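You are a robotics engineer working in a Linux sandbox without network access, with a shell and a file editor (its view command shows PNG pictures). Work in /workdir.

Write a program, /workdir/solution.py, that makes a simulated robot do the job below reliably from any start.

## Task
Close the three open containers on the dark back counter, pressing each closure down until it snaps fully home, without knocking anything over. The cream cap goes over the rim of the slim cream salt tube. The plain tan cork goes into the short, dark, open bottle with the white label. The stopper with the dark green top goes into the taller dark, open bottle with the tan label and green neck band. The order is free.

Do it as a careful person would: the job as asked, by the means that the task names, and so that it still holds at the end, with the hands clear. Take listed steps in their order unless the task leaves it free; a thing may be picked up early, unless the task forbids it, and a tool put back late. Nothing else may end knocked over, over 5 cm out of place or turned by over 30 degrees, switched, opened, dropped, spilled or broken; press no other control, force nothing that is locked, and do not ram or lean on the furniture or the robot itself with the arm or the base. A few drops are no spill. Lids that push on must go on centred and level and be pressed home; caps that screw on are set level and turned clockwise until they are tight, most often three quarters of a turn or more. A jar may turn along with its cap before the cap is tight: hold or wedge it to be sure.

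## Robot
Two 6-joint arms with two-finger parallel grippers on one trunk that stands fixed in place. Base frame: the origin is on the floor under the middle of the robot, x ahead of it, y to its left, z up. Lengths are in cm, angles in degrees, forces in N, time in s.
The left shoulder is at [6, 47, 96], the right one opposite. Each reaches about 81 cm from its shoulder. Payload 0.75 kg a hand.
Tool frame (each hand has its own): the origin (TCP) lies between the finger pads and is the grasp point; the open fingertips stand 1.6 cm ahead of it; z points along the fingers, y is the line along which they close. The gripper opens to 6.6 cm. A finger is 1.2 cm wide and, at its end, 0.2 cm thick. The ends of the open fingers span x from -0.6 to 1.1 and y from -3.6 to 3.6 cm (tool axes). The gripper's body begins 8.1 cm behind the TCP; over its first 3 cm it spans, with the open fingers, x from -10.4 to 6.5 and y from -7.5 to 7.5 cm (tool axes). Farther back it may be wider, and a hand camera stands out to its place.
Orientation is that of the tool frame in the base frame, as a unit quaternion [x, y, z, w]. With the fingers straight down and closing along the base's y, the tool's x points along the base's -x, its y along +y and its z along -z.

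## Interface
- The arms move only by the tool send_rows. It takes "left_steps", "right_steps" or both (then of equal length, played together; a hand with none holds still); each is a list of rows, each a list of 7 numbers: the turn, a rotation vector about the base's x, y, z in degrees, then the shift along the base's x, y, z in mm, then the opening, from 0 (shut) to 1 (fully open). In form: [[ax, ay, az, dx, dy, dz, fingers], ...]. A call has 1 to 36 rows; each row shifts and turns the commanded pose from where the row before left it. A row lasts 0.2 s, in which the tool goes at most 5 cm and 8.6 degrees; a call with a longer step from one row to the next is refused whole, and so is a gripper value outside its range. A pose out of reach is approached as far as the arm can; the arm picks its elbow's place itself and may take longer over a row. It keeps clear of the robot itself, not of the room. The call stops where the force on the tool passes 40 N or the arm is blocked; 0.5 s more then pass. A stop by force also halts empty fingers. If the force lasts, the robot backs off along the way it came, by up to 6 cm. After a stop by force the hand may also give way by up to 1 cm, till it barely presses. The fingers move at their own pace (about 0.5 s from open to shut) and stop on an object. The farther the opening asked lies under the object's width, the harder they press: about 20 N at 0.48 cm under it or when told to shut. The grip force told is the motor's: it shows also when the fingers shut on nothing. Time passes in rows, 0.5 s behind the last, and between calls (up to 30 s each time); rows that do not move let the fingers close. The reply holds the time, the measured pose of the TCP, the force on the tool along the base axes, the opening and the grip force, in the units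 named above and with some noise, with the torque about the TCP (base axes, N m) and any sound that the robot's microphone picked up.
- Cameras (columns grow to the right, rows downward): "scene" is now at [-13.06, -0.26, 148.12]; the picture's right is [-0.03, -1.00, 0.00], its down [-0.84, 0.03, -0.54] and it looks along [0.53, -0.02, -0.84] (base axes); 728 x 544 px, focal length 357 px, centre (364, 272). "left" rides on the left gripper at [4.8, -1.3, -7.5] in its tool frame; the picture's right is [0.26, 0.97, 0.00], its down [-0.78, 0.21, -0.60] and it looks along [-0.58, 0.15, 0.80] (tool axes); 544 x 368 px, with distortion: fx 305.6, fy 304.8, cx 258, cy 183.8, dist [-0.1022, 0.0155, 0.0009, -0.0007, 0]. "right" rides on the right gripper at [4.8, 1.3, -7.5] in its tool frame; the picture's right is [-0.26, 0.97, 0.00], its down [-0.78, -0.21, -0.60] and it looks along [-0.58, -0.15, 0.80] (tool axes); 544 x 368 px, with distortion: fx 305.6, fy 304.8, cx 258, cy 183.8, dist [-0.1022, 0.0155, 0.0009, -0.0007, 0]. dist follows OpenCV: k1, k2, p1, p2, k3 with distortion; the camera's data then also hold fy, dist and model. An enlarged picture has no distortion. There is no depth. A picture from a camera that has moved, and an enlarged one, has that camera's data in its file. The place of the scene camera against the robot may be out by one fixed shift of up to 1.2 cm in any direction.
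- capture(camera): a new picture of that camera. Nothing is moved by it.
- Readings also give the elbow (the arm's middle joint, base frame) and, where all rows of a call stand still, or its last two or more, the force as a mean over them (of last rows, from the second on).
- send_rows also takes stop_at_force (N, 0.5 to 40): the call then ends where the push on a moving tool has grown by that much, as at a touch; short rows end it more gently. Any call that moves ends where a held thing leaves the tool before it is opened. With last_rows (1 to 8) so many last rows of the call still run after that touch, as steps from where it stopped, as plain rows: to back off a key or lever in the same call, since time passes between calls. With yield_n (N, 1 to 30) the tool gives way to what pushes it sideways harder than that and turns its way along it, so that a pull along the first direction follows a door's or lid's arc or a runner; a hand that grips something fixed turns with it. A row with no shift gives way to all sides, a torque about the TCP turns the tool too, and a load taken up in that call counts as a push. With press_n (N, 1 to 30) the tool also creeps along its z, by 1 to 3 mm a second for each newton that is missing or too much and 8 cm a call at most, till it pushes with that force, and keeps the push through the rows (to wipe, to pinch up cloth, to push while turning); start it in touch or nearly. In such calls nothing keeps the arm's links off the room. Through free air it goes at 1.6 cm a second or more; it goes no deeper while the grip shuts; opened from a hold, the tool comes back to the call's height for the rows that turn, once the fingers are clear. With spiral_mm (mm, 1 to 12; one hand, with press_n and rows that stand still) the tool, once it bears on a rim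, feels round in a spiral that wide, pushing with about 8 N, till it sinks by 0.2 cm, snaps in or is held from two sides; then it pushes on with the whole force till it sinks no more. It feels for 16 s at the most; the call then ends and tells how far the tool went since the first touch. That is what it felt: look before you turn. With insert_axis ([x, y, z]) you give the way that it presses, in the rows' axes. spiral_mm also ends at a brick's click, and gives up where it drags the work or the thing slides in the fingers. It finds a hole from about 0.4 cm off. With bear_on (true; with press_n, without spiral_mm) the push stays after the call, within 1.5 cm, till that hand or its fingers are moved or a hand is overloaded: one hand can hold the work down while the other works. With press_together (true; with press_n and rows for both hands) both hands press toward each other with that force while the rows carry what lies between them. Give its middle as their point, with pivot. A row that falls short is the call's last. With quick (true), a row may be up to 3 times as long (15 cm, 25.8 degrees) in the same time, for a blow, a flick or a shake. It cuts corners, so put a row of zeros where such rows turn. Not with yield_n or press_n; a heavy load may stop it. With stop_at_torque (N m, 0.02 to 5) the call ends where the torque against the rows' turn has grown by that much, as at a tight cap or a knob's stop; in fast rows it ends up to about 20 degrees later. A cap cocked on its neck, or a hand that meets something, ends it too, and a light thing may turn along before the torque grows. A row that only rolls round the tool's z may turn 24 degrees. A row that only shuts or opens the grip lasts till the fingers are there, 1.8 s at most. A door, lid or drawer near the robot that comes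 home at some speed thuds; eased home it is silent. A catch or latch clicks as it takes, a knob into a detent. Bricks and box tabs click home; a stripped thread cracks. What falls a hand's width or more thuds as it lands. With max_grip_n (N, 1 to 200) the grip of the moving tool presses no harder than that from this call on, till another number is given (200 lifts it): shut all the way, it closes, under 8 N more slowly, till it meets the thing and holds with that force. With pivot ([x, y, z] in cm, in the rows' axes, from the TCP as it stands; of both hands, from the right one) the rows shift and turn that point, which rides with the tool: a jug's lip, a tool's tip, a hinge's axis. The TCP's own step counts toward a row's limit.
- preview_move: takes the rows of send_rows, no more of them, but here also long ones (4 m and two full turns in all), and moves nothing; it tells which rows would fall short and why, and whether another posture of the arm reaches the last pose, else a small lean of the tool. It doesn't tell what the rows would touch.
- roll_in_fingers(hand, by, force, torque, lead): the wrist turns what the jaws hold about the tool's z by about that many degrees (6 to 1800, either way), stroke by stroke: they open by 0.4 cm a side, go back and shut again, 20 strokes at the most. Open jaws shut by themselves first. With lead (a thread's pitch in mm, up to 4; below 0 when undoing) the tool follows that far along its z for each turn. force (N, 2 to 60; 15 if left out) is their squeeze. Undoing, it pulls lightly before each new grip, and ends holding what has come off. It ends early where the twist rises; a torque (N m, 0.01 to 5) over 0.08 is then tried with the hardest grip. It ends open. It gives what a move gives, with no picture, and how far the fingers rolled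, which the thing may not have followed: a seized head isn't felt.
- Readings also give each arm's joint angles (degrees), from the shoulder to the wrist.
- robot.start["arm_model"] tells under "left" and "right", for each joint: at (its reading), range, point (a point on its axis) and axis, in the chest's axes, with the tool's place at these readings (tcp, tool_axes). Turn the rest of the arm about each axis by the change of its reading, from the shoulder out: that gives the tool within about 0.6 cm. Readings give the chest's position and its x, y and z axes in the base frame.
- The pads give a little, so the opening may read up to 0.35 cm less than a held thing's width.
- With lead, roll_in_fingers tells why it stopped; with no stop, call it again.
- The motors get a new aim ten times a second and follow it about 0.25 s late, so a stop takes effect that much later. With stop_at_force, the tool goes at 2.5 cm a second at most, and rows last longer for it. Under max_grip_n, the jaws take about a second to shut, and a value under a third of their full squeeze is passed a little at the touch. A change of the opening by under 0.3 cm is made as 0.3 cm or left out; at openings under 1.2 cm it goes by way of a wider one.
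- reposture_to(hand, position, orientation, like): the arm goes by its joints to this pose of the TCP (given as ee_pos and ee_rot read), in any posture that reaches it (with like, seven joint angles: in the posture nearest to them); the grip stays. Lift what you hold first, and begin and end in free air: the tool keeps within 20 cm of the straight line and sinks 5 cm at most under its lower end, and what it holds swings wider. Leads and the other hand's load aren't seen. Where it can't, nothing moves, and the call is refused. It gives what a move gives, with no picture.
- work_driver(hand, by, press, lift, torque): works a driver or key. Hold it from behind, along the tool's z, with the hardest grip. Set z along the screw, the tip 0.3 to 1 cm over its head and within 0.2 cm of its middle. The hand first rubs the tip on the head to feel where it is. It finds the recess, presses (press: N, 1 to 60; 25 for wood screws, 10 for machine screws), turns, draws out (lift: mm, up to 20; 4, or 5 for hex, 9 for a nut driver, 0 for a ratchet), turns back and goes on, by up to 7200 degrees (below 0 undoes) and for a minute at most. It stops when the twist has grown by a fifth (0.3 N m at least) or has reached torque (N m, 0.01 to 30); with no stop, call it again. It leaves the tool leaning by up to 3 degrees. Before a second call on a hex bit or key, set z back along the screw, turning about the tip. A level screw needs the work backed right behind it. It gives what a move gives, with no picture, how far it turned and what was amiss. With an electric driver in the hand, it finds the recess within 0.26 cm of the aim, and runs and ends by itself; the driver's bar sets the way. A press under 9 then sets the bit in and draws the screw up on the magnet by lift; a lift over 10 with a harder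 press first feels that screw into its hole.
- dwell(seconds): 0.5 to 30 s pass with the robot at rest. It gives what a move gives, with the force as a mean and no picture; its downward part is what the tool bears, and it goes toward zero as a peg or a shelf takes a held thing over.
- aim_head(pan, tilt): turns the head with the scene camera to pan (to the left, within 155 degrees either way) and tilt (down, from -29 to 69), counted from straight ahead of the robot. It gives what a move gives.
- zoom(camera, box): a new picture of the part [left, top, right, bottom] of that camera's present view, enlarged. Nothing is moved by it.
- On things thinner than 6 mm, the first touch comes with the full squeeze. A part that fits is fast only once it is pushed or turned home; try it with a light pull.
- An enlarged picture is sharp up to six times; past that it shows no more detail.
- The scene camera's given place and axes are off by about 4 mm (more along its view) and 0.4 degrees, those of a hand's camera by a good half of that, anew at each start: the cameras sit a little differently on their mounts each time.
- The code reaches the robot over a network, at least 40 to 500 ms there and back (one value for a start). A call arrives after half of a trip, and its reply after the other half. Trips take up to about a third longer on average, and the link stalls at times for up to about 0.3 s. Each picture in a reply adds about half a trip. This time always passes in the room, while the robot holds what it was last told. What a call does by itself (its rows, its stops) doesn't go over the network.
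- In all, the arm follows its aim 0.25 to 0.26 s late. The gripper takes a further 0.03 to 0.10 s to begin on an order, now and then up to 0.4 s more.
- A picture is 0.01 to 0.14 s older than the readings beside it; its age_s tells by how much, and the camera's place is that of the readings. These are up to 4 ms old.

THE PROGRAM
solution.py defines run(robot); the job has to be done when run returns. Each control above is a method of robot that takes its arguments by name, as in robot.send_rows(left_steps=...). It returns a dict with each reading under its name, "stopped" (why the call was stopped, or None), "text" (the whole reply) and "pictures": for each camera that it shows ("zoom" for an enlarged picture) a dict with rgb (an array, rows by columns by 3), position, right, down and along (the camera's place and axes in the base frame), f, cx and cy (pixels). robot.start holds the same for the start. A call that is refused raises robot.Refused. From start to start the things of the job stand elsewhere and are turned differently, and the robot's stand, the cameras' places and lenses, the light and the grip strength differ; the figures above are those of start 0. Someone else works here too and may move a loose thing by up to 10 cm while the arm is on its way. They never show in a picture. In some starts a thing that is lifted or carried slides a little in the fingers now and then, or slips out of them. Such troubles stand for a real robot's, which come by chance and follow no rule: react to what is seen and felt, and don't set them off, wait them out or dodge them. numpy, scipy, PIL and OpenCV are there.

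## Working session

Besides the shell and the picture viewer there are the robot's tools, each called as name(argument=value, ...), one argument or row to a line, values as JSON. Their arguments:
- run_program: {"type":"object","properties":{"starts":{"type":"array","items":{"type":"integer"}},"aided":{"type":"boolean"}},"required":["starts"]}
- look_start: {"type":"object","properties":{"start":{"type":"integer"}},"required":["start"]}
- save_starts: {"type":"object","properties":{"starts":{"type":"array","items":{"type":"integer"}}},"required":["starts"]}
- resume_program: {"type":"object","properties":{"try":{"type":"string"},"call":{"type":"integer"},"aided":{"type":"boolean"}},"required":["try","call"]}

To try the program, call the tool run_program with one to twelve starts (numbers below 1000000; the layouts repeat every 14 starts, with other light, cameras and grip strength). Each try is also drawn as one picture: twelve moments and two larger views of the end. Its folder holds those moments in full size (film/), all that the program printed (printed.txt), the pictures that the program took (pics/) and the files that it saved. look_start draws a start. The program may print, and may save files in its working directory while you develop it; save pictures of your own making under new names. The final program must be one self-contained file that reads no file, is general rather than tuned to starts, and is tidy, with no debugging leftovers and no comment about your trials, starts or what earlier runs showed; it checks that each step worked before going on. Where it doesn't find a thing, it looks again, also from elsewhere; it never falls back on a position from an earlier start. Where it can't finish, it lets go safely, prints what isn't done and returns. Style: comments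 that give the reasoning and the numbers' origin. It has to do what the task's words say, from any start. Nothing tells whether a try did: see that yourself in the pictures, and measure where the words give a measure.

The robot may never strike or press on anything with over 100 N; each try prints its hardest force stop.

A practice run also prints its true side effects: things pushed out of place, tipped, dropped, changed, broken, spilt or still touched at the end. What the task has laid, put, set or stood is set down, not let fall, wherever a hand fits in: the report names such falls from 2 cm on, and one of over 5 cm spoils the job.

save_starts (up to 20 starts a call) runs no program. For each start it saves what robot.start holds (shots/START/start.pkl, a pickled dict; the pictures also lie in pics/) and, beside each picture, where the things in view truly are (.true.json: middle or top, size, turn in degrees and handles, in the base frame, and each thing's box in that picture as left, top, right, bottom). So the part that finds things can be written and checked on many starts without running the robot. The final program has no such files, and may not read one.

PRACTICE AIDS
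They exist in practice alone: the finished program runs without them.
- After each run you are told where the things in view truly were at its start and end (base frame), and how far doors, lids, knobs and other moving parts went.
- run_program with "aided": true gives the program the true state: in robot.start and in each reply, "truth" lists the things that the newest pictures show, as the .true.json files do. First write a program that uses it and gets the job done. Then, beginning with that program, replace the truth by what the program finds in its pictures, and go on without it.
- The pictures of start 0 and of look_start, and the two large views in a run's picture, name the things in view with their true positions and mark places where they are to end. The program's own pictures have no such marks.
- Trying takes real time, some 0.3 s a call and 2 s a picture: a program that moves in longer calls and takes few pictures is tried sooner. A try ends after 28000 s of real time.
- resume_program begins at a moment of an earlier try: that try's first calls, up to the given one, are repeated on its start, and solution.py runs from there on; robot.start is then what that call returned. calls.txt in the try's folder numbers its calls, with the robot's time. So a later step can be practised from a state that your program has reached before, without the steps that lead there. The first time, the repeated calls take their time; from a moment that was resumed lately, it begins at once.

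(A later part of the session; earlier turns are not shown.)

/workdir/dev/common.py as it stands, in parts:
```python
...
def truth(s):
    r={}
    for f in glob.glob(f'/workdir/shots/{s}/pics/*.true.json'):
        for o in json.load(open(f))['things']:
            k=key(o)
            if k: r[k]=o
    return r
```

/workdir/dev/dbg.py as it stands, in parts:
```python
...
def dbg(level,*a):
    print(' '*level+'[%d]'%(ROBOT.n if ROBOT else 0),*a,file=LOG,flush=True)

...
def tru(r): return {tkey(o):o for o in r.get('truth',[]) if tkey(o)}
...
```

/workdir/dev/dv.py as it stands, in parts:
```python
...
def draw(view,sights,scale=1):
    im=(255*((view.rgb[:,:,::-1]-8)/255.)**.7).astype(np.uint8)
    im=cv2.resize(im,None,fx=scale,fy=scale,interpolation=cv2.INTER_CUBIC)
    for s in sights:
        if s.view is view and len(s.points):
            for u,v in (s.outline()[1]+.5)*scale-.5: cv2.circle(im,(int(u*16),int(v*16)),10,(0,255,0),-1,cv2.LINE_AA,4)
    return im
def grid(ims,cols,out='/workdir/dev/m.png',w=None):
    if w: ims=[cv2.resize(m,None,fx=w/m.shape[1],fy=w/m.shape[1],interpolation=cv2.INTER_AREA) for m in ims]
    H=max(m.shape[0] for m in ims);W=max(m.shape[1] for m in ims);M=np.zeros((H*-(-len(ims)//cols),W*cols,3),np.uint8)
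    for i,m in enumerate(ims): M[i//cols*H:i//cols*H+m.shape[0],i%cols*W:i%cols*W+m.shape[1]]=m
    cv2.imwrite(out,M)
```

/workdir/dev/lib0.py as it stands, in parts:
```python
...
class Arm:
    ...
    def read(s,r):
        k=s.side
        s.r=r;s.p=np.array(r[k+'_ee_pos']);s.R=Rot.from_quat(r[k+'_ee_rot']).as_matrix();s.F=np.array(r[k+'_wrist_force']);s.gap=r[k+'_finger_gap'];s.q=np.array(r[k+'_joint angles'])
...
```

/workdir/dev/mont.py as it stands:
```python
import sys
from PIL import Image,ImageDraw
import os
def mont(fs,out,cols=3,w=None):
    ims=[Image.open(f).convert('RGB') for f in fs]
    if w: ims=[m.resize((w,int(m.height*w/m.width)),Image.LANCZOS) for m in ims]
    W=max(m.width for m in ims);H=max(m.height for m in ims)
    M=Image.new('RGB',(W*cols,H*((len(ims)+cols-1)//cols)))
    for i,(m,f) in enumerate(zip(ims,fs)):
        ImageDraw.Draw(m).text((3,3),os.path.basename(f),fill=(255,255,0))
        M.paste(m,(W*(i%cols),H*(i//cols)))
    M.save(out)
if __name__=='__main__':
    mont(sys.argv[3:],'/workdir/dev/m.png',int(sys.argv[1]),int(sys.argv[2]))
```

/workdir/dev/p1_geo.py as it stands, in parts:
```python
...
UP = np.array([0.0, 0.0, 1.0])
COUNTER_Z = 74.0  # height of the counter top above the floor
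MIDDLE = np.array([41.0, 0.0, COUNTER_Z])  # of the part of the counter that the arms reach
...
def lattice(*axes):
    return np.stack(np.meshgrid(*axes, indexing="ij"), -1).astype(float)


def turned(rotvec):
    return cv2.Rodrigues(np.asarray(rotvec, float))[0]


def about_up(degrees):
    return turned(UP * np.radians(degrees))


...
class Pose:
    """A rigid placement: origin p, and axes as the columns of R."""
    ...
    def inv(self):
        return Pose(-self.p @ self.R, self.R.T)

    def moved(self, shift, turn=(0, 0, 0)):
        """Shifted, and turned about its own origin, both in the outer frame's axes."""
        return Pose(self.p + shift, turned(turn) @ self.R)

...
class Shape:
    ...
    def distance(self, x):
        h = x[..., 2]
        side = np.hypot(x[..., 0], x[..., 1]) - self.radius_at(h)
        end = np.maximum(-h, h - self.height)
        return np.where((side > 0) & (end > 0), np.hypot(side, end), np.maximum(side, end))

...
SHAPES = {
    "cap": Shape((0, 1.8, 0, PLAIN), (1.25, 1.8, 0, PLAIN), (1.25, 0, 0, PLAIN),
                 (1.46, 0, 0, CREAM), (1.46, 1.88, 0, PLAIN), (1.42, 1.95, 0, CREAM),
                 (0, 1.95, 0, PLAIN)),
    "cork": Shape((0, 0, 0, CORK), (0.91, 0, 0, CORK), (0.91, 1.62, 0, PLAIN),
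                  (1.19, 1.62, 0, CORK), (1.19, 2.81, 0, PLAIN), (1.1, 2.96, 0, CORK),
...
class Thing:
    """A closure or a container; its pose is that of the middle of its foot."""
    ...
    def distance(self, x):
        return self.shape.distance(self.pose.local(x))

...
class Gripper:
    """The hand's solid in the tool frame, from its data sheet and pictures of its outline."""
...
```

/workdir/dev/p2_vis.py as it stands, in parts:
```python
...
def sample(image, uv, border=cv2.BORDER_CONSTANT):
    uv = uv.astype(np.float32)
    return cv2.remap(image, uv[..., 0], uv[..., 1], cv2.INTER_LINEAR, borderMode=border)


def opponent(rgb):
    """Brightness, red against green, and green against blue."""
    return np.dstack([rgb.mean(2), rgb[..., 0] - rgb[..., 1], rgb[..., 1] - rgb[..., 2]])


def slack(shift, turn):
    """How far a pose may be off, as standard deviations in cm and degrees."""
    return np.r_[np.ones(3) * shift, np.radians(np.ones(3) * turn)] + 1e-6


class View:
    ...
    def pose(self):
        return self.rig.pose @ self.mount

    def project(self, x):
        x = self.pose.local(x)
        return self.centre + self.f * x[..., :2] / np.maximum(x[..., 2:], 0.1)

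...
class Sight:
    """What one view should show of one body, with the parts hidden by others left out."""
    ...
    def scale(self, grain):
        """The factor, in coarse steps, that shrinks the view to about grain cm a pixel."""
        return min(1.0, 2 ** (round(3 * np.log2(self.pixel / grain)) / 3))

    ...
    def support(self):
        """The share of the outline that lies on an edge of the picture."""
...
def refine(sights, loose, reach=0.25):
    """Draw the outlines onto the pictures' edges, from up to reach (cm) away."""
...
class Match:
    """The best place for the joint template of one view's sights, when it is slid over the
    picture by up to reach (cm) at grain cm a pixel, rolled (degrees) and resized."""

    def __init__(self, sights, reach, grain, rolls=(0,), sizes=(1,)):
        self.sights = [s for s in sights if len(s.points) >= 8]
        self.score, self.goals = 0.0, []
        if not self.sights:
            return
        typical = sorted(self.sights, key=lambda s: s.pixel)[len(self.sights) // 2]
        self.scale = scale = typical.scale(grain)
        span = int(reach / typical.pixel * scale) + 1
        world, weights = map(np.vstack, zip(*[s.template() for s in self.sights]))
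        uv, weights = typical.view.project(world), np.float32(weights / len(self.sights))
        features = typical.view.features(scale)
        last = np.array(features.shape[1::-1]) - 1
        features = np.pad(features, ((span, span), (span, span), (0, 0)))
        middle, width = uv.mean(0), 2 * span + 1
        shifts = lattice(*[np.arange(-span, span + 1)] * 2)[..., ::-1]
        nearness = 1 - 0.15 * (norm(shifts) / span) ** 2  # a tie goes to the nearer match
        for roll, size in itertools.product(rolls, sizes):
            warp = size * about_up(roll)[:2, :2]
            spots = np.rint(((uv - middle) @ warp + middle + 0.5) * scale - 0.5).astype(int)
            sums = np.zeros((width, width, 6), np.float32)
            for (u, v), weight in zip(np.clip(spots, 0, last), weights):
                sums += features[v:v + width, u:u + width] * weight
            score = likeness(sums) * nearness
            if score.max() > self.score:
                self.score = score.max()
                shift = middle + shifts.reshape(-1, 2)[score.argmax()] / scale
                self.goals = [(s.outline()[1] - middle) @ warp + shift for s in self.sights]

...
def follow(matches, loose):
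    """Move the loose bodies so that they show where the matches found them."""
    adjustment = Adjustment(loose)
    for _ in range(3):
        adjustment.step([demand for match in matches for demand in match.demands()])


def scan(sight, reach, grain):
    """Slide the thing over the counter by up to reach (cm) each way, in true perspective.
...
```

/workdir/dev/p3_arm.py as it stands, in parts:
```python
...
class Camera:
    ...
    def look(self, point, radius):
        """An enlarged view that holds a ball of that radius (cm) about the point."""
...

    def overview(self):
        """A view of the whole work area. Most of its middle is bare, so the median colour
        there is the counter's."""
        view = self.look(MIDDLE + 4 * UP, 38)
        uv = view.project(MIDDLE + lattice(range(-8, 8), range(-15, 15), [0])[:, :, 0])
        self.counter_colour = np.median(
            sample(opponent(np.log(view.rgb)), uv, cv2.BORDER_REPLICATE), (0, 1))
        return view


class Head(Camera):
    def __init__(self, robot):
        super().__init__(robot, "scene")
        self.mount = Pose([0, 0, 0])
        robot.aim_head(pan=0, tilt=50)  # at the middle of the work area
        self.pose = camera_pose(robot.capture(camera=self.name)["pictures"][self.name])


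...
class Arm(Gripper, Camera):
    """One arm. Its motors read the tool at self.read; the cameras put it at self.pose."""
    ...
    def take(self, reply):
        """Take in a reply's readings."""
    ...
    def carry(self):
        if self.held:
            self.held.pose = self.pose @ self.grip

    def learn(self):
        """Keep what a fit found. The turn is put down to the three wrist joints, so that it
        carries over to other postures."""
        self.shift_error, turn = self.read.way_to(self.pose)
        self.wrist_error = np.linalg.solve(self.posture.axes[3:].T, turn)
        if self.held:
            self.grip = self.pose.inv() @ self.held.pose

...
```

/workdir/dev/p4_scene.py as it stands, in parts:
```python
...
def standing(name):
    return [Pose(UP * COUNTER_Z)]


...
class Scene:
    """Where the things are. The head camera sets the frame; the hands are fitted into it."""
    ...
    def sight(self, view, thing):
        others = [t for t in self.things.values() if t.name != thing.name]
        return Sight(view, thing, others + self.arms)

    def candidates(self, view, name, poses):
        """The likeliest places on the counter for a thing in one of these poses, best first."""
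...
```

View /workdir/start0/pics/000_scene.png

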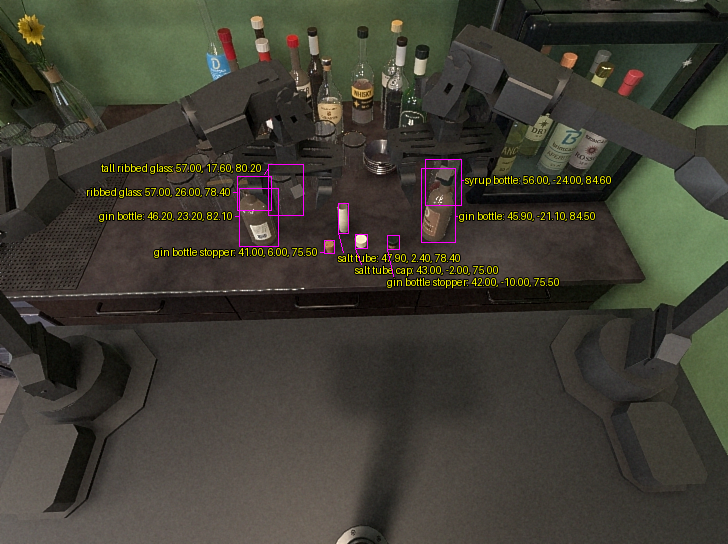

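```bash
cd /workdir && ls runs/007_start0 runs/012_start3 && cat dev/common.py dev/s1.py | head -80; python3 - <<'E'
import sys; sys.path.insert(0,'dev')
from common import truth
import json,glob
for s in range(14):
    T=truth(s)
    print(s,{k:[round(x,1) for x in (v if not isinstance(v,dict) else v.get('middle',v.get('top')))[:2]] for k,v in T.items()} if isinstance(T,dict) else T)
E
```

```text
runs/007_start0:
calls.txt
d006_cal.jpg
d007_cal.jpg
d009_pick.jpg
d016_pick.jpg
d023_held.jpg
d026_ph.jpg
d026_ps.jpg
d033_ph.jpg
d033_ps.jpg
d047_ph.jpg
d047_ps.jpg
d073_in.jpg
d074_ins.jpg
d080_pick.jpg
d085_pick.jpg
d094_held.jpg
d097_ph.jpg
d097_ps.jpg
d100_ph.jpg
d100_ps.jpg
d111_ph.jpg
d111_ps.jpg
d140_in.jpg
d141_ins.jpg
d147_pick.jpg
d154_pick.jpg
d163_held.jpg
d166_ph.jpg
d166_ps.jpg
d180_ph.jpg
d180_ps.jpg
d194_ph.jpg
d194_ps.jpg
d229_in.jpg
d230_ins.jpg
film
film.png
log.pkl
pics
printed.txt
solution.py

runs/012_start3:
calls.txt
dbg.txt
film
film.png
log.pkl
pics
printed.txt
solution.py
import json,pickle,glob
import numpy as np
def key(o):
    n=o['name']
    if n=='salt tube': return 'tube'
    if n=='salt tube cap': return 'cap'
    if n=='gin bottle' and 'size' in o:
        h=max(o['size'])
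        return 'short' if h<18 else ('tall' if h<22 else None)
    if n=='gin bottle stopper': return 'cork' if min(o['size'])<2.6 else 'stopper'
    if n=='syrup bottle': return 'syrup'
def truth(s):
    r={}
    for f in glob.glob(f'/workdir/shots/{s}/pics/*.true.json'):
        for o in json.load(open(f))['things']:
            k=key(o)
            if k: r[k]=o
    return r
import sys,re,pickle,numpy as np
sys.path.insert(0,'/workdir/dev')
src=open('/workdir/dev/dbg.py').read();exec(src[src.index('def tkey'):src.index('def draw')])
for s in range(1,13):
    T=tru(pickle.load(open(f'/workdir/runs/012_start{s}/log.pkl','rb'))[0]);o=[]
    for l in open(f'/workdir/runs/012_start{s}/dbg.txt'):
        if 'cands' in l:
            n=l.split()[2];c=eval(l[l.index('[(')::]);o.append(f"{n[:3]} {c[0][0]}/{c[1][0] if len(c)>1 else '-'} d{np.linalg.norm(np.array(c[0][1])-T[n]['centre'][:2]):.1f}")
    print(s,' | '.join(o))Traceback (most recent call last):
  File "<stdin>", line 6, in <module>
TypeError: 'NoneType' object is not subscriptable
```

```bash
cd /workdir && python3 - <<'E'
import sys; sys.path.insert(0,'dev')
from common import truth
for s in range(14):
    T=truth(s)
    print(s,' '.join(f"{k}({v['centre'][0]:.0f},{v['centre'][1]:.0f})" for k,v in sorted(T.items())))
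print(truth(0)['cap'])
E
awk '/^def run\(robot\)/{f=1} f' runs/007_start0/solution.py | head -130; cat runs/007_start0/printed.txt | head -60
```

```text
0 cap(43,-2) cork(41,6) short(46,23) stopper(42,-10) syrup(56,-24) tall(46,-21) tube(48,2)
1 cap(38,3) cork(36,11) short(41,19) stopper(37,-5) syrup(51,-19) tall(40,-18) tube(42,-0)
2 cap(33,8) cork(31,16) short(33,28) stopper(32,0) syrup(46,-14) tall(42,-3) tube(39,10)
3 cap(38,-2) cork(36,6) short(32,16) stopper(37,-10) syrup(51,-24) tall(41,-28) tube(43,-3)
4 cap(38,3) cork(36,11) short(34,20) stopper(37,-5) syrup(51,-19) tall(43,-9) tube(43,2)
5 cap(38,8) cork(36,16) short(36,28) stopper(37,0) syrup(51,-14) tall(41,-14) tube(43,3)
6 cap(38,-2) cork(36,6) short(32,18) stopper(37,-10) syrup(51,-24) tall(32,-20) tube(33,-1)
7 cap(38,-2) cork(36,6) short(32,15) stopper(37,-10) syrup(51,-24) tall(37,-24) tube(32,-1)
8 cap(38,8) cork(36,16) short(33,22) stopper(37,0) syrup(51,-14) tall(40,-12) tube(32,3)
9 cap(43,-2) cork(41,6) short(43,22) stopper(42,-10) syrup(56,-24) tall(46,-25) tube(38,-1)
10 cap(33,-2) cork(31,6) short(32,16) stopper(32,-10) syrup(46,-24) tall(27,-18) tube(41,-15)
11 cap(38,3) cork(36,11) short(31,19) stopper(37,-5) syrup(51,-19) tall(34,-11) tube(47,5)
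12 cap(33,-2) cork(31,6) short(30,14) stopper(32,-10) syrup(46,-24) tall(34,-17) tube(37,-9)
13 cap(33,8) cork(31,16) short(35,29) stopper(32,0) syrup(46,-14) tall(38,-2) tube(35,14)
{'name': 'salt tube cap', 'centre': [43.0, -2.0, 75.0], 'size': [2.9, 2.9, 2.0], 'yaw': -90.0, 'tilt': 0, 'foot_top_z': [74.0, 76.0], 'box': [119, 81, 146, 98]}
def run(robot):
    robot=Rec(robot)
    try: run2(robot)
    finally: robot.save()
def run2(robot):
    head=Head(robot);L=Arm(robot,'left');R=Arm(robot,'right');head.aim(0,50)
    th={k:Thing(k,Pose([*o['centre'][:2],74])) for k,o in robot.T.items()};things=list(th.values());bl=things+[L,R]
    S=lambda v:[Sight(v,x,bl) for x in things]
    def shot(tag,v,ss): cv2.imwrite(f'd{robot.n:03d}_{tag}.jpg',draw(v,ss))
    def tt(*ks): return ' '.join(f"{k}{robot.T[k]['centre']}t{robot.T[k]['tilt']}" for k in ks)
    for A in(L,R): A.go(Pose([22,28*A.side,106],tool_axes(-50*A.side,10)))
    v=head.look([42,0,80],30);search(S(v),{head:slack(1,.5)},3,.2);refine(S(v),{head:slack(1,.5)},.5);refine(S(v),{head:slack(1,.5)})
    for A in(L,R):
        v=A.look(th['cap'].middle,40);A.measure_counter_colour(v,th['cap'].pose.p)
        g=Gripper(A.pose,A.gap);refine([Sight(v,g)],{g:slack(.3,.2)},.6);s=Sight(v,g);refine([s],{g:slack(.3,.2)});print('fingers',s.support(),A.pose.local(g.pose.p))
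        A.mount=v.mount=g.pose.inv()@v.pose;A.pose=g.pose
        sl={A:slack(.6,4)};search(S(v),sl,5,.25,rolls=(-6,-3,0,3,6),sizes=(.97,1,1.03));search(S(v),sl,1.5,.15,rolls=(-2,0,2),sizes=(.97,1,1.03));refine(S(v),sl,.6);refine(S(v),sl);A.learn()
        print(A.shift_error,np.degrees(A.wrist_error));shot('cal',v,S(v)+[s])
    for A,c,b,y0,y1 in((L,'cork','short',-30,-20),(R,'stopper','tall',30,25),(R,'cap','tube',20,20)):
        c,b=th[c],th[b];home=A.pose
        def at(P,Rm): return Pose(P-Rm@Gripper.TIP,Rm)
        G=at(c.top-UP*1.0,tool_axes(y0,15));A.opening=.75
        A.go(G.moved(UP*26),G.moved(UP*6))
        for h in(2,0):
            v=A.look(c.middle,8);sl={A:slack(.5,1)};sc=search(S(v),sl,1.5,.1);refine(S(v),sl);A.learn();shot('pick',v,S(v))
            print('pick',sc,A.shift_error,np.degrees(A.wrist_error))
            for i in range(6):
                A.nudge(G.moved(UP*h));e=A.pose.way_to(G.moved(UP*h));print('  ',e[0],np.degrees(e[1]))
                if norm(e[0])<.1: break
        A.set_gap(0);print('gap',A.gap,A.reply[A.name+'_gripper_force'],tt(c.name));A.held=c;A.learn();g0=A.grip
        A.go(A.pose.moved(UP*5))
        v=A.look(c.middle,3);s=[Sight(v,c,bl)];sc=search(s,{c:slack(.3,3)},1,.05);s=[Sight(v,c,bl)];refine(s,{c:slack(.3,3)});A.learn();shot('held',v,s)
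        print('held',sc,s[0].support(),g0.p,g0.z,A.grip.p,A.grip.z,c.middle,c.lean,tt(c.name))
        Rm=tool_axes(y1,15);Rm=turned(swing(Rm@A.grip.z,UP))@Rm
        def over(h):
            r=turned(swing(Rm@A.grip.z,UP))@Rm
            return Pose(b.top+UP*h-r@A.grip.p,r)
        A.go(A.pose.moved(UP*(102-A.pose.p[2])),over(99-b.top[2]),over(2))
        for h in(1,.4,.3):
            v=A.look((b.top+c.pose.p)/2,3.2);w=head.look(b.top,5)
            sl={A:slack(.4,.7)};sc=search([Sight(v,b,bl)],sl,1.5 if h==1 else .3,.06);refine([Sight(v,b,bl)],sl);c.pose=A.pose@A.grip
            refine([Sight(v,c,bl)],{c:slack(.1,1)});mono=c.pose.p-b.top
            search([Sight(w,b,bl)],{head:slack(.1,.05)},.3,.05)
            ss=[Sight(x,y,bl) for x in(v,w) for y in(b,c)];refine(ss,{A:slack(.4,.7),c:slack(.3,2),head:slack(.1,.05)});A.learn()
            shot('ph',v,ss);shot('ps',w,ss)
            print('place %.2f'%sc,np.array([s.support() for s in ss]),[len(s.points) for s in ss],'mono',mono,'st',c.pose.p-b.top,A.shift_error,np.degrees(A.wrist_error),c.middle,'%.1f'%c.lean,tt(c.name,b.name))
            for i in range(12):
                e=c.pose.p-b.top-UP*h
                if norm(e[:2])<.04 and abs(e[2])<.15: break
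                if abs(e[2])>.15: A.nudge(over(h))
                else: A.nudge(A.pose.moved(-e*[1,1,0]),(0,4),(1,1,0,0,0,0))
                print('  ',c.pose.p-b.top,'%.1f'%c.lean,np.degrees(A.play))
        for i in range(22):
            A.turn_joints(np.radians([0,.25,0,0,0,0]));print('  down',robot.n,c.pose.p-b.top,A.force,A.gap,tt(c.name,b.name))
            if A.force[2]>30: break
        v=A.look(b.top,3.2);shot('in',v,S(v));w=head.look(b.top,5);shot('ins',w,S(w));print(tt(c.name,b.name))
        A.turn_joints(np.radians([0,-.25,0,0,0,0]));print(A.force)
        A.held=None;A.set_gap(5);A.go(A.pose.moved(UP*(104-A.pose.p[2])),home);head.look(b.top,5);print(tt(c.name,b.name))
fingers 0.9466666666666667 [-0.03 -0.09  0.14]
[ 0.53  0.4  -0.24] [ 5.3   0.63 -0.26]
fingers 0.9933333333333333 [ 0.27 -0.05 -0.05]
[-0.16  0.1   0.05] [ 1.94  0.01 -4.73]
pick 0.6052214919240214 [-0.04 -0.3  -0.29] [4.75 0.67 0.05]
   [ 0.31 -0.32  0.44] [ 0.1  -0.63  0.44]
   [ 0.23 -0.48  0.54] [-0.45 -0.35 -0.27]
   [-0.19  0.21 -0.31] [-0.    0.31 -0.1 ]
   [-0.11  0.33 -0.26] [ 0.46  0.18 -0.1 ]
   [-0.03  0.1   0.01] [0.1  0.01 0.45]
   [-0.09 -0.06  0.09] [-0.14  0.2   0.05]
pick 0.7664248820859938 [-0.19 -0.37 -0.24] [4.4  0.95 0.32]
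   [ 0.08  0.08 -0.05] [ 0.21 -0.34 -0.03]
   [ 0.06 -0.23  0.21] [-0.42 -0.05  0.  ]
   [ 0.05 -0.14  0.09] [-0.32 -0.07  0.01]
   [ 0.06  0.05 -0.01] [ 0.03 -0.28 -0.29]
gap 2.27 19.8 cork[41.0, 5.8, 75.5]t1
held 0.7780013105496257 0.9830508474576272 [0.93 0.1  3.49] [-0.26 -0.01 -0.97] [0.86 0.01 3.55] [-0.26  0.01 -0.96] [40.29  6.71 78.29] 2.789512458708433 cork[40.4, 6.8, 78.4]t3
place 0.55 [0.71 0.98 0.88 0.94] [279, 84, 449, 85] mono [0.26 0.21 2.86] st [0.35 0.17 2.67] [ 0.09 -0.07 -0.44] [4.56 0.45 0.3 ] [46.54 23.39 94.3 ] 1.0 cork[40.4, 6.8, 78.4]t3 short[46.2, 23.2, 82.1]t0
   [-0.05  0.21  0.43] 0.7 [-0.08  0.42 -0.07  0.12  0.1  -0.1 ]
   [-0.15 -0.03  0.41] 0.4 [ 0.08 -0.9  -0.3  -0.12  0.1   0.07]
   [-0.17 -0.02  0.52] 0.6 [ 0.08 -0.9  -0.3  -0.12  0.1   0.1 ]
   [-0.03 -0.08  0.93] 0.3 [ 0.08 -0.9   0.05 -0.12 -0.1   0.1 ]
   [-0.01  0.03  1.  ] 0.3 [ 0.04 -0.79  0.03 -0.07  0.05 -0.07]
place 0.66 [0.78 0.96 0.87 0.94] [252, 94, 417, 81] mono [ 0.03 -0.01  1.13] st [ 0.  -0.   1.2] [ 0.12 -0.13 -0.28] [4.92 0.76 0.18] [46.2  23.18 92.83] 0.7 cork[40.4, 6.8, 78.4]t3 short[46.2, 23.2, 82.1]t0
   [ 0.24 -0.03  0.8 ] 0.5 [-0.04  0.9   0.3  -0.12 -0.02 -0.1 ]
   [ 0.09 -0.08  0.55] 0.4 [-0.08  0.9   0.3   0.12  0.05 -0.1 ]
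   [ 0.04 -0.08  0.51] 0.5 [0.08 0.9  0.18 0.12 0.1  0.01]
   [-0.09  0.12  0.36] 0.5 [ 0.03  0.84  0.06  0.06 -0.02  0.1 ]
   [-0.06  0.12  0.37] 0.4 [-0.08  0.87  0.02  0.01 -0.1   0.01]
   [-0.04  0.11  0.37] 0.4 [-0.08  0.84  0.08  0.   -0.1   0.02]
   [ 0.09 -0.01  0.42] 0.6 [-0.08  0.9  -0.12  0.01  0.1   0.05]
   [ 0.06 -0.04  0.42] 0.5 [-0.03  0.82  0.03 -0.1   0.1   0.1 ]
   [ 0.06 -0.04  0.42] 0.4 [-0.02  0.81  0.03 -0.07  0.1  -0.04]
   [-0.09  0.06  0.36] 0.4 [-0.06  0.81  0.01  0.01 -0.1  -0.1 ]
   [-0.18  0.1   0.29] 0.3 [ 0.04  0.79 -0.08 -0.12 -0.1   0.1 ]
   [-0.06  0.03  0.32] 0.3 [-0.03  0.76 -0.03  0.06 -0.1  -0.07]
place 0.70 [0.8  0.95 0.87 0.95] [220, 109, 401, 79] mono [-0.13  0.05  0.24] st [-0.07  0.04  0.31] [ 0.09 -0.13 -0.27] [4.97 0.75 0.18] [46.14 23.24 91.94] 0.2 cork[40.4, 6.8, 78.4]t3 short[46.2, 23.2, 82.1]t0
   [ 0.17 -0.01  0.37] 0.7 [ 0.01  0.82 -0.11 -0.12  0.1   0.1 ]
   [ 0.11 -0.08  0.34] 0.5 [-0.08  0.75 -0.05 -0.05  0.1  -0.08]
   [-0.01  0.    0.31] 0.2 [ 0.07  0.76 -0.05  0.01  0.1  -0.1 ]
  down 51 [-0.02  0.    0.29] [ 3.7 -2.1  6.3] 2.27 cork[40.4, 6.8, 78.4]t3 short[46.2, 23.2, 82.1]t0
  down 52 [-0.09  0.01  0.2 ] [ 0.8 -0.3  5.4] 2.27 cork[40.4, 6.8, 78.4]t3 short[46.2, 23.2, 82.1]t0
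  down 53 [-0.1   0.01 -0.03] [0.5 0.4 5.9] 2.27 cork[40.4, 6.8, 78.4]t3 short[46.2, 23.2, 82.1]t0
  down 54 [-0.1   0.01 -0.04] [-6.3  4.5  6.2] 2.27 cork[40.4, 6.8, 78.4]t3 short[46.2, 23.2, 82.1]t0
  down 55 [-0.06  0.   -0.05] [-3.9  2.8  9.1] 2.27 cork[40.4, 6.8, 78.4]t3 short[46.2, 23.2, 82.1]t0
  down 56 [-0.05  0.   -0.05] [-4.   1.8 10.6] 2.27 cork[40.4, 6.8, 78.4]t3 short[46.2, 23.2, 82.1]t0
  down 57 [ 0.04  0.   -0.09] [-10.2   5.7   7.1] 2.27 cork[40.4, 6.8, 78.4]t3 short[46.2, 23.2, 82.1]t0
  down 58 [ 0.08 -0.03 -0.18] [-6.1  3.8 10.8] 2.27 cork[40.4, 6.8, 78.4]t3 short[46.2, 23.2, 82.1]t0
  down 59 [ 0.02  0.04 -0.81] [-2.   1.4  9.1] 2.26 cork[40.4, 6.8, 78.4]t3 short[46.2, 23.2, 82.1]t0
  down 60 [ 0.07  0.03 -0.85] [-7.7  3.6 10.1] 2.26 cork[40.4, 6.8, 78.4]t3 short[46.2, 23.2, 82.1]t0
  down 61 [ 0.1   0.06 -0.91] [-6.5  3.7 13.9] 2.27 cork[40.4, 6.8, 78.4]t3 short[46.2, 23.2, 82.1]t0
  down 62 [ 0.14  0.01 -1.  ] [-7.   4.1 12.5] 2.27 cork[40.4, 6.8, 78.4]t3 short[46.2, 23.2, 82.1]t0
   # 63 send_rows ['heard: snap']
  down 63 [-0.1   0.1  -1.94] [-1.   0.9  8.4] 2.27 cork[40.4, 6.8, 78.4]t3 short[46.2, 23.2, 82.1]t0
  down 64 [-0.11  0.1  -2.02] [-14.4   7.6  14.8] 2.27 cork[40.4, 6.8, 78.4]t3 short[46.2, 23.2, 82.1]t0
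  down 65 [-0.11  0.1  -2.03] [-10.6   6.   18.8] 2.27 cork[40.4, 6.8, 78.4]t3 short[46.2, 23.2, 82.1]t0
  down 66 [-0.1   0.09 -2.03] [-2.   0.6 23.8] 2.27 cork[40.4, 6.8, 78.4]t3 short[46.2, 23.2, 82.1]t0
  down 67 [-0.11  0.1  -2.04] [-15.8   9.9  19. ] 2.27 cork[40.4, 6.8, 78.4]t3 short[46.2, 23.2, 82.1]t0
  down 68 [-0.11  0.1  -2.04] [-7.1  4.7 23.8] 2.27 cork[40.4, 6.8, 78.4]t3 short[46.2, 23.2, 82.1]t0
```

```bash
cd /workdir && ls runs/012_start3/pics | head -12; python3 dev/mont.py 3 640 $(ls runs/012_start3/pics/*.png | sed -n '1,12p' | grep -i zoom | head -3); cat dev/jl.py
```

```text
000_left.json
000_left.png
000_right.json
000_right.png
000_scene.json
000_scene.png
002_scene.json
002_scene.png
006_zoom.json
006_zoom.png
007_zoom.json
007_zoom.png
import sys;sys.path.insert(0,'/workdir/dev')
from dv import *
def fk(m,q):
    R=np.eye(3);p=np.zeros(3);J=[]
    for i in (0,1,3,4,5,6):
        a=R@unit(m['axis'][i]);c=R@np.array(m['point'][i])+p
        T=turned(a*np.radians(q[len(J)]-m['at'][i]));J.append((a,c))
        R=T@R;p=T@(p-c)+c
    t=R@np.array(m['tcp'])+p
    return Pose(t+[.01,.01,95.99],R@Rotation.from_matrix(np.array(m['tool_axes']).T).as_matrix()),np.array([np.r_[np.cross(a,t-c),a] for a,c in J]).T
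def ik(m,P,q):
    q=np.array(q,float)
    for _ in range(8):
        X,J=fk(m,q);q+=np.degrees(np.linalg.solve(J,np.concatenate(X.way_to(P))))
    return q,J
def rd(r,n): return Pose(r[n+'_ee_pos'],Rotation.from_quat(r[n+'_ee_rot']).as_matrix())
def table(run,n):
    st,log=pickle.load(open(f'/workdir/runs/{run}/log.pkl','rb'))
    m=st['arm_model'][n];C=rd(st,n);out=[]
    for i,(f,kw,r) in enumerate(log):
        if f=='send_rows' and n+'_steps' in kw:
            for row in kw[n+'_steps']: C=C.moved(np.array(row[3:6])/10,np.radians(row[:3]))
            q0=np.delete(r[n+'_joint angles'],2);q,J=ik(m,rd(r,n),q0);qc,_=ik(m,C,q0)
            tau=J.T@np.r_[np.array(r[n+'_wrist_force'])/100,r[n+'_wrist_torque']]
            out.append((i+1,q,qc,tau,r))
    return out
if __name__=='__main__':
    T=table(sys.argv[1],sys.argv[2]);a,b=int(sys.argv[3]),int(sys.argv[4])
    for p,c in zip(T,T[1:]):
        if a<=c[0]<=b: print(c[0],'dc',c[2]-p[2],'dq',c[1]-p[1],'lead',c[2]-c[1],'tau',-c[3])
```

View /workdir/dev/m.png

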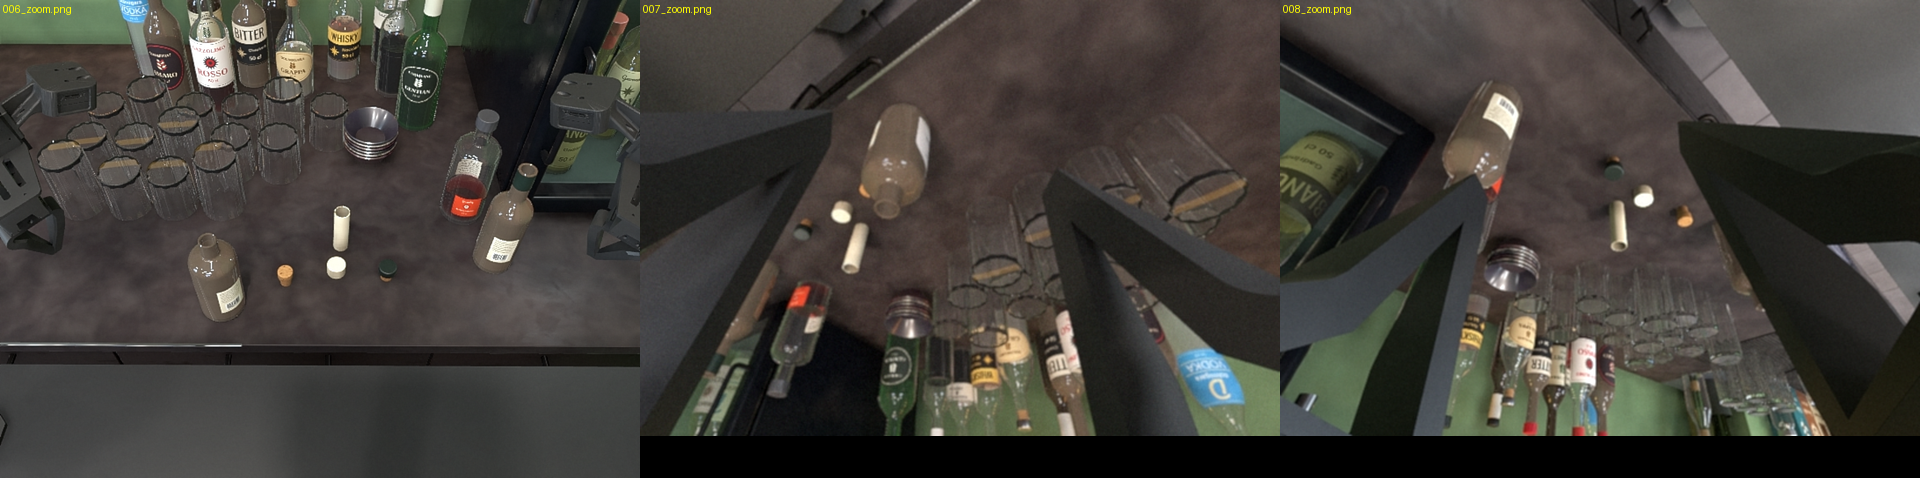

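```bash
cd /workdir && grep -v '^   \[' runs/007_start0/printed.txt | tail -36 | cut -c1-170 | awk 'NR<9 || NR%3==0 || NR>33'
```

```text
place 0.81 [1.   1.   0.54 0.82] [105, 108, 135, 11] mono [-1.02 -1.27  0.22] st [-1.01 -1.26  0.03] [-0.12  0.01 -0.07] [ 1.17  0.61 -4.65] [46.87  1.13 83.79] 1.1 cap[4
place 0.71 [0.92 1.   0.43 0.5 ] [96, 109, 126, 10] mono [-1.27 -1.47 -0.09] st [-1.22 -1.43  0.07] [-0.05  0.34 -0.01] [ 0.34  1.53 -4.74] [46.65  0.98 83.82] 1.4 cap[46
  down 207 [-1.14 -1.39 -0.26] [18.9 22.8 14.9] 2.86 cap[46.7, 0.6, 83.6]t23 tube[47.8, 2.2, 78.4]t1
  down 208 [-1.18 -1.39 -0.3 ] [-0.1  0.6 10.8] 2.85 cap[46.7, 0.6, 83.5]t23 tube[47.8, 2.3, 78.4]t0
  down 209 [-1.66 -1.93 -2.23] [-1.2 -2.   3. ] 2.83 cap[46.4, 0.1, 81.8]t45 tube[48.0, 2.4, 78.4]t2
  down 210 [-2.24 -2.7  -4.13] [4.7 7.9 5.5] 2.82 cap[45.8, -0.6, 79.9]t43 tube[48.0, 2.3, 78.4]t0
  down 211 [-2.88 -3.56 -6.15] [6.  8.8 4.7] 2.82 cap[45.2, -1.5, 77.8]t42 tube[48.0, 2.3, 78.4]t0
  down 212 [-3.28 -4.08 -7.37] [-0.7  1.2  4.1] 2.82 cap[44.8, -1.9, 76.6]t41 tube[48.0, 2.3, 78.4]t0
  down 213 [-3.62 -4.5  -8.3 ] [ 5.9  7.5 10.9] 2.83 cap[44.4, -2.4, 75.7]t40 tube[48.0, 2.3, 78.4]t0
  down 216 [-3.59 -4.49 -8.31] [14.7 20.  15.9] 2.82 cap[44.4, -2.4, 75.7]t40 tube[48.0, 2.3, 78.4]t0
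  down 219 [-3.58 -4.49 -8.33] [15.  20.8 20.8] 2.82 cap[44.4, -2.4, 75.7]t39 tube[48.0, 2.3, 78.4]t0
  down 222 [-3.98 -4.88 -9.32] [14.7 19.8 18.5] 2.62 cap[44.3, -2.6, 75.8]t38 tube[48.0, 2.3, 78.4]t0
STOP stopped in row 1 (right hand): the force on the tool passed its limit at 40 N (the readings are from after the stop); the commanded pose is now the measured one
  down 225 [-3.99 -4.87 -9.32] [-0.3  0.7  2.5] 2.62 cap[44.3, -2.6, 75.8]t39 tube[48.0, 2.3, 78.4]t0
   # 227 send_rows ['stops so far: 1, the hardest at 40 N']
  down 228 [-4.   -4.87 -9.32] [0.3 0.9 6.2] 2.62 cap[44.3, -2.6, 75.8]t39 tube[48.0, 2.3, 78.4]t0
[ -9.5 -11.9  -3.4]
   # 232 send_rows ['stops so far: 1, the hardest at 40 N']
   # 233 send_rows ['right hand out of reach, approached as far as the arm can: row 8 (row 8: the arm is stretched; short by 1.5 cm and 0.0 degrees)', 'stops so far: 1, t
cap[46.4, -2.3, 75.0]t0 tube[48.0, 2.3, 78.4]t0
```

```bash
cd /workdir && python3 - <<'E'
import re
p='dev/p3_arm.py';s=open(p).read()
old=s[s.index('    def overview(self):'):s.index('class Head(Camera)')]
new='''    def overview(self):
        """A view of the whole work area. Most of its middle is bare, so the median colour
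        there, in the first such view, is the counter's."""
        view = self.look(MIDDLE + 4 * UP, 38)
        if self.counter_colour is None:
            uv = view.project(MIDDLE + lattice(range(-8, 8), range(-15, 15), [0])[:, :, 0])
            self.counter_colour = np.median(
                sample(opponent(np.log(view.rgb)), uv, cv2.BORDER_REPLICATE), (0, 1))
        return view


'''
open(p,'w').write(s.replace(old,new))
E
cat > dev/off.py <<'E'
# offline replay of run 012 surveys
import sys;sys.path.insert(0,'/workdir/dev')
import dv
from dv import *
src=open('/workdir/dev/dbg.py').read();exec(src[src.index('def tkey'):src.index('def draw')])
dv.dbg=lambda *a:None
class Fake:
    def __init__(s,run):
        s.start,s.log=pickle.load(open(f'/workdir/runs/{run}/log.pkl','rb'));s.T=tru(s.start)
        for n,kw,r in s.log: s.T.update(tru(r))
    def aim_head(s,**k): pass
    def capture(s,**k): return [r for n,kw,r in s.log if n=='capture'][0]
    def zoom(s,camera,box):
        c=[(kw['box'],r) for n,kw,r in s.log if n=='zoom' and kw['camera']==camera]
        return min(c,key=lambda x:np.abs(np.subtract(x[0],box)).sum() if np.abs(np.subtract(x[0],box)).sum()<80 else 1e4-x[0][2]+x[0][0])[1]
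def scene(n):
    R=Fake(f'012_start{n}');S=Scene(R)
    last=[r for n,kw,r in R.log if n=='send_rows'][-1]
    for A in S.arms: A.take(last);A.command=A.read
    return R,S
E
cat > dev/t1.py <<'E'
from off import *
for n in range(1,13):
    R,S=scene(n);v=S.head.overview();o=[];t0=time.time()
    for k in ('tall','short','tube','cork','stopper','cap'):
        c=S.candidates(v,k,standing(k));S.things[k]=c[0]
    t0=time.time()-t0
    for k,t in S.things.items():
        w=S.head.look(t.middle,.55*t.shape.height+1.5)
        sc=[Match([S.sight(x,t)],1.5,g*t.shape.radius).score for x,g in((w,.06),(w,.1),(v,.1))]
        # false: same template 6 cm away
        f=max(Match([S.sight(v,Thing(k,t.pose.moved(d)))],1.5,.1*t.shape.radius).score for d in([0,6,0],[0,-6,0],[6,0,0],[-6,0,0]))
        o.append(k[:3]+' '+' '.join('%02d'%(100*x) for x in sc)+' f%02d'%(100*f))
    print(n,' | '.join(o),'%.1fs'%t0)
E
cd dev && python3 t1.py
```

```text
1 tal 61 54 58 f13 | sho 60 53 50 f13 | tub 89 87 81 f12 | cor 73 70 69 f03 | sto 69 64 52 f03 | cap 91 86 86 f09 4.7s
2 tal 52 54 54 f09 | sho 57 54 51 f07 | tub 83 83 81 f15 | cor 75 68 66 f03 | sto 72 62 58 f04 | cap 86 87 84 f17 4.9s
3 tal 62 60 63 f08 | sho 66 59 58 f13 | tub 88 89 85 f23 | cor 73 72 73 f05 | sto 68 60 56 f04 | cap 90 90 85 f59 4.1s
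4 tal 67 63 63 f15 | sho 60 53 53 f07 | tub 80 83 78 f12 | cor 73 72 65 f04 | sto 66 62 48 f03 | cap 87 86 78 f22 4.5s
5 tal 67 56 55 f15 | sho 63 56 52 f05 | tub 85 84 78 f11 | cor 78 71 66 f03 | sto 67 59 58 f03 | cap 86 86 80 f04 4.8s
6 tal 58 54 54 f11 | sho 60 55 55 f07 | tub 74 77 70 f04 | cor 79 72 72 f07 | sto 66 59 58 f04 | cap 72 68 69 f29 4.8s
7 tal 56 48 49 f06 | sho 53 47 46 f07 | tub 75 74 69 f08 | cor 72 69 69 f07 | sto 63 53 59 f03 | cap 71 74 68 f42 4.8s
8 tal 57 49 52 f21 | sho 56 54 46 f08 | tub 79 82 85 f06 | cor 73 71 71 f03 | sto 63 60 55 f08 | cap 83 84 82 f39 4.8s
9 tal 61 55 59 f13 | sho 48 40 39 f09 | tub 75 72 77 f10 | cor 76 70 72 f04 | sto 63 54 50 f02 | cap 63 60 62 f43 4.5s
10 tal 67 54 58 f08 | sho 57 50 45 f09 | tub 90 89 85 f12 | cor 77 74 72 f03 | sto 63 60 52 f04 | cap 92 90 85 f05 5.0s
11 tal 64 58 57 f12 | sho 57 53 51 f09 | tub 79 80 84 f17 | cor 75 73 70 f05 | sto 62 60 49 f03 | cap 88 88 84 f05 4.9s
12 tal 60 54 58 f11 | sho 57 54 51 f09 | tub 86 86 86 f43 | cor 76 74 73 f04 | sto 69 62 58 f10 | cap 91 90 92 f05 5.0s
```

```bash
cd /workdir && cat > dev/p4_scene.py <<'E'
# --------------------------------------------------------------- the scene

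PAIRS = {"cork": "short", "stopper": "tall", "cap": "tube"}
HOME = {"cork": 1.55, "stopper": 1.55, "cap": 1.5}  # a closure's foot under the rim, when home
FOUND = 0.25  # least Match score of a thing that is there; a clear view gives 0.4 to 0.9
SLIDING = slack([1, 1, 0], 0)  # how a thing that stands on the counter can be off


def standing(name):
    return [Pose(UP * COUNTER_Z)]


def fallen(name):
    """The poses of a closure over the origin on its head or, every 30 degrees, on its side."""
    shape = SHAPES[name]
    poses = [Pose(UP * (COUNTER_Z + shape.height), turned([np.pi, 0, 0]))]
    for yaw in range(0, 360, 30):
        axes = about_up(yaw) @ turned([0, np.pi / 2, 0])
        poses.append(Pose(UP * (COUNTER_Z + shape.radius) - axes[:, 2] * shape.height / 2, axes))
    return poses


class Scene:
    """Where the things are. The head camera sets the frame; the hands are fitted into it."""

    def __init__(self, robot):
        self.head = Head(robot)
        self.arms = [Arm(robot, "left"), Arm(robot, "right")]
        self.things = {}

    def sight(self, view, thing):
        others = [t for t in self.things.values() if t.name != thing.name]
        return Sight(view, thing, others + self.arms)

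    def sights(self, view):
        """Of the things that stand free and show well enough."""
        held = [arm.held for arm in self.arms]
        sights = [self.sight(view, t) for t in self.things.values() if t not in held]
        return [s for s in sights if s.share > 0.3]

    def score(self, view, thing):
        """How well the view shows the thing just where it is supposed, clear of the others."""
        sight = self.sight(view, thing)
        if sight.share < 0.3 or any(b.distance(thing.top) < 0.2 for b in sight.blockers):
            return 0.0
        return Match([sight], 0).score * sight.share ** 0.3

    def fit(self, view, thing, reach, loose):
        """Move the thing to where the view shows it, within reach. Gives the score there."""
        match = Match([self.sight(view, thing)], reach)
        if match.score < 0.6 * FOUND:
            return 0.0
        follow([match], {thing: loose})
        refine([self.sight(view, thing)], {thing: loose})
        return self.score(view, thing)

    def candidates(self, view, name, poses):
        """The likeliest places on the counter for a thing in one of these poses, best first."""
        grain = max(0.22, 0.12 * SHAPES[name].radius)
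        found = []
        for tile in lattice((27, 41, 55), range(-35, 36, 14), [0]).reshape(-1, 3):
            for pose in poses:
                sight = Sight(view, Thing(name, pose.moved(tile)))
                if sight.share > 0.5:
                    found += [(score, Thing(name, pose.moved(tile + shift)))
                              for score, shift in scan(sight, 7.2, grain)]
        found = [thing for _, thing in sorted(found, key=lambda f: -f[0])[:12]]
        return sorted(found, key=lambda thing: -self.score(view, thing))

    def align(self, arm, view, reach, loose):
        """Fit the hand to the things that its camera shows within reach. Gives those things."""
        matches = [Match([sight], reach) for sight in self.sights(view)]
        dbg(1, 'align', arm.name, ['%s %.2f' % (m.sights[0].body.name, m.score) for m in matches if m.sights])  #D
        matches = [m for m in matches if m.score > FOUND]
        seen = [m.sights[0].body for m in matches]
        follow(matches, {arm: loose})
        refine([self.sight(view, thing) for thing in seen], {arm: loose}, 0.4)
        arm.carry()
        arm.learn()
        return seen

    def calibrate(self, views):
        """Fit the cameras, which sit differently on their mounts each time, to the things."""
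        for arm, view in zip(self.arms, views[1:]):
            fingers = Gripper(arm.pose, arm.gap)
            for reach in (0.6, 0.25):
                refine([Sight(view, fingers)], {fingers: slack(0.3, 0.2)}, reach)
            arm.mount = view.mount = fingers.pose.inv() @ view.pose
            arm.pose = fingers.pose
            # 6 degrees of error show as 4 cm from up here, and the head adds its 1.2 cm.
            rough = Match(self.sights(view), 5.5, rolls=(-6, -3, 0, 3, 6), sizes=(0.97, 1, 1.03))
            follow([rough], {arm: slack(0.7, 4)})
            self.align(arm, view, 1.5, slack(0.7, 4))
        loose = {self.head: slack([0, 0, 0.8], [0.4, 0.4, 0])}
        loose.update({arm: slack(0.7, 2) for arm in self.arms})
        loose.update({t: SLIDING for t in self.things.values()})
        refine([sight for view in views for sight in self.sights(view)], loose, 0.4)
        for arm in self.arms:
            arm.learn()
            dbg(1, 'calibrated', arm.name, arm.shift_error, np.degrees(arm.wrist_error))  #D
E
python3 - <<'E'
p='/workdir/dev/p2_vis.py';s=open(p).read()
s=s.replace('''    picture by up to reach (cm) at grain cm a pixel, rolled (degrees) and resized."""

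    def __init__(self, sights, reach, grain, rolls=(0,), sizes=(1,)):''','''    picture by up to reach (cm), rolled (degrees) and resized."""

    def __init__(self, sights, reach, rolls=(0,), sizes=(1,)):''')
s=s.replace('''        self.scale = scale = typical.scale(grain)
''','''        # The farther off the thing may be, the less exact its template: use coarser pixels.
        self.scale = scale = typical.scale(0.05 + 0.015 * typical.body.shape.radius + 0.03 * reach)
''')
open(p,'w').write(s)
E
cat > dev/t2.py <<'E'
from off import *
ims=[];SS={}
for n in range(1,13):
    R,S=scene(n);V=[c.overview() for c in [S.head]+S.arms];v=V[0];o=[];t0=time.time()
    for k in ('tall','short','tube','cork','stopper','cap'):
        t=S.candidates(v,k,standing(k))[0];S.things[k]=t
        o.append('%02d'%(100*S.fit(S.head.look(t.middle,.55*t.shape.height+1.5),t,1,SLIDING)))
    h0=S.head.pose;t1=time.time();S.calibrate(V)
    d=np.array([S.things[k].pose.p[:2]-R.T[k]['centre'][:2] for k in S.things])
    print(n,*o,'dz%.2f'%(S.head.pose.p-h0.p)[2],'off',d.mean(0),'res%.2f'%np.abs(d-d.mean(0)).max(),*[(A.shift_error.round(1).tolist(),np.degrees(A.wrist_error).round(1).tolist()) for A in S.arms],[''.join('%d'%min(9,10*s.support()) for s in S.sights(w)) for w in V],'%.0fs'%(time.time()-t1))
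    for w in V: w.features=None
    SS[n]=(S.things,[(w.rgb,w.f,w.centre,w.pose,w.rig.counter_colour) for w in V],[(A.pose,A.gap) for A in S.arms])
    ims+=[draw(w,S.sights(w)) for w in V[1:]]
pickle.dump(SS,open('cal.pkl','wb'));grid(ims[:12],4,w=480)
E
cd dev && python3 t2.py
```

```text
1 67 62 91 77 74 92 dz0.56 off [-0.31  0.02] res0.13 ([-1.0, -0.3, 0.4], [-3.5, 0.1, -1.3]) ([-0.3, 0.3, 0.0], [0.1, -1.2, 2.0]) ['889899', '879879', '779699'] 2s
2 53 56 82 75 71 91 dz0.67 off [ 0.56 -0.02] res0.09 ([0.6, -0.5, 0.4], [3.1, -2.6, 2.5]) ([1.0, 0.1, -0.2], [-0.4, -0.2, 0.2]) ['889799', '879789', '7999'] 2s
3 69 70 90 78 68 93 dz0.61 off [-0.66 -0.59] res0.16 ([0.2, 0.1, -0.0], [1.9, 2.1, -1.4]) ([0.2, -0.2, -0.7], [-3.1, -0.4, -6.3]) ['789899', '879979', '779788'] 1s
4 60 66 78 76 69 89 dz1.07 off [-0.34  0.13] res0.04 ([-0.1, 0.2, 0.2], [0.9, 0.0, -1.0]) ([-0.9, 1.1, 0.2], [2.0, -3.3, 3.8]) ['979799', '789779', '89789'] 2s
5 79 66 87 78 73 90 dz0.37 off [-0.14 -0.45] res0.17 ([0.7, 0.2, 0.1], [2.6, 1.8, -1.7]) ([-0.3, -0.0, 0.0], [-3.6, -1.8, -0.3]) ['889799', '889979', '879789'] 2s
6 64 62 77 79 67 63 dz1.19 off [-0.15 -0.86] res0.15 ([-0.3, -0.8, 0.1], [-1.6, -0.6, -0.8]) ([-0.4, -1.0, -0.1], [0.7, -0.2, -2.3]) ['888899', '69748', '98978'] 1s
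7 57 55 75 75 65 63 dz0.70 off [-0.21  0.53] res0.19 ([-0.3, 0.0, 0.2], [1.5, 0.2, 0.7]) ([-0.3, 1.7, -0.5], [-0.8, -2.9, -4.1]) ['888899', '279919', '868988'] 1s
8 54 58 77 74 63 84 dz1.59 off [-0.53 -0.02] res0.12 ([-0.7, -0.4, 0.4], [-0.8, -0.1, -0.5]) ([0.4, 1.0, -1.8], [2.5, 1.8, 1.9]) ['779899', '779969', '9'] 1s
9 58 46 78 77 62 51 dz1.17 off [-0.55 -0.35] res0.24 ([-0.0, 0.2, -0.2], [-0.6, 2.2, -0.9]) ([-0.7, 0.1, -0.0], [-0.7, -0.4, 2.9]) ['778799', '879959', '988889'] 2s
10 74 59 91 77 67 93 dz0.21 off [-0.66  0.36] res0.08 ([-1.0, 0.1, 0.2], [-1.7, -0.1, 1.3]) ([-0.4, 0.6, 0.1], [-2.6, -0.8, -0.5]) ['879799', '79679', '899'] 1s
11 66 61 81 78 63 90 dz0.77 off [-0.63  0.61] res0.15 ([-0.9, 0.2, -0.0], [-1.2, 0.4, -3.7]) ([0.0, 0.7, -0.3], [3.3, 0.2, -0.1]) ['879899', '8969', '579'] 1s
12 68 58 89 77 70 95 dz0.29 off [-0.52  0.48] res0.04 ([-0.5, 0.7, -0.2], [-1.0, 1.5, 0.7]) ([-0.7, 0.7, -0.1], [1.0, -0.6, 0.2]) ['889799', '799', '8989'] 1s
```

```bash
cd /workdir/dev && sed -i 's/grid(ims\[:12\],4,w=480)/grid([ims[i] for i in (12,13,15,19,21,22)],3,w=544)/' t2.py && python3 t2.py >/dev/null
```

```text
(no output)
```

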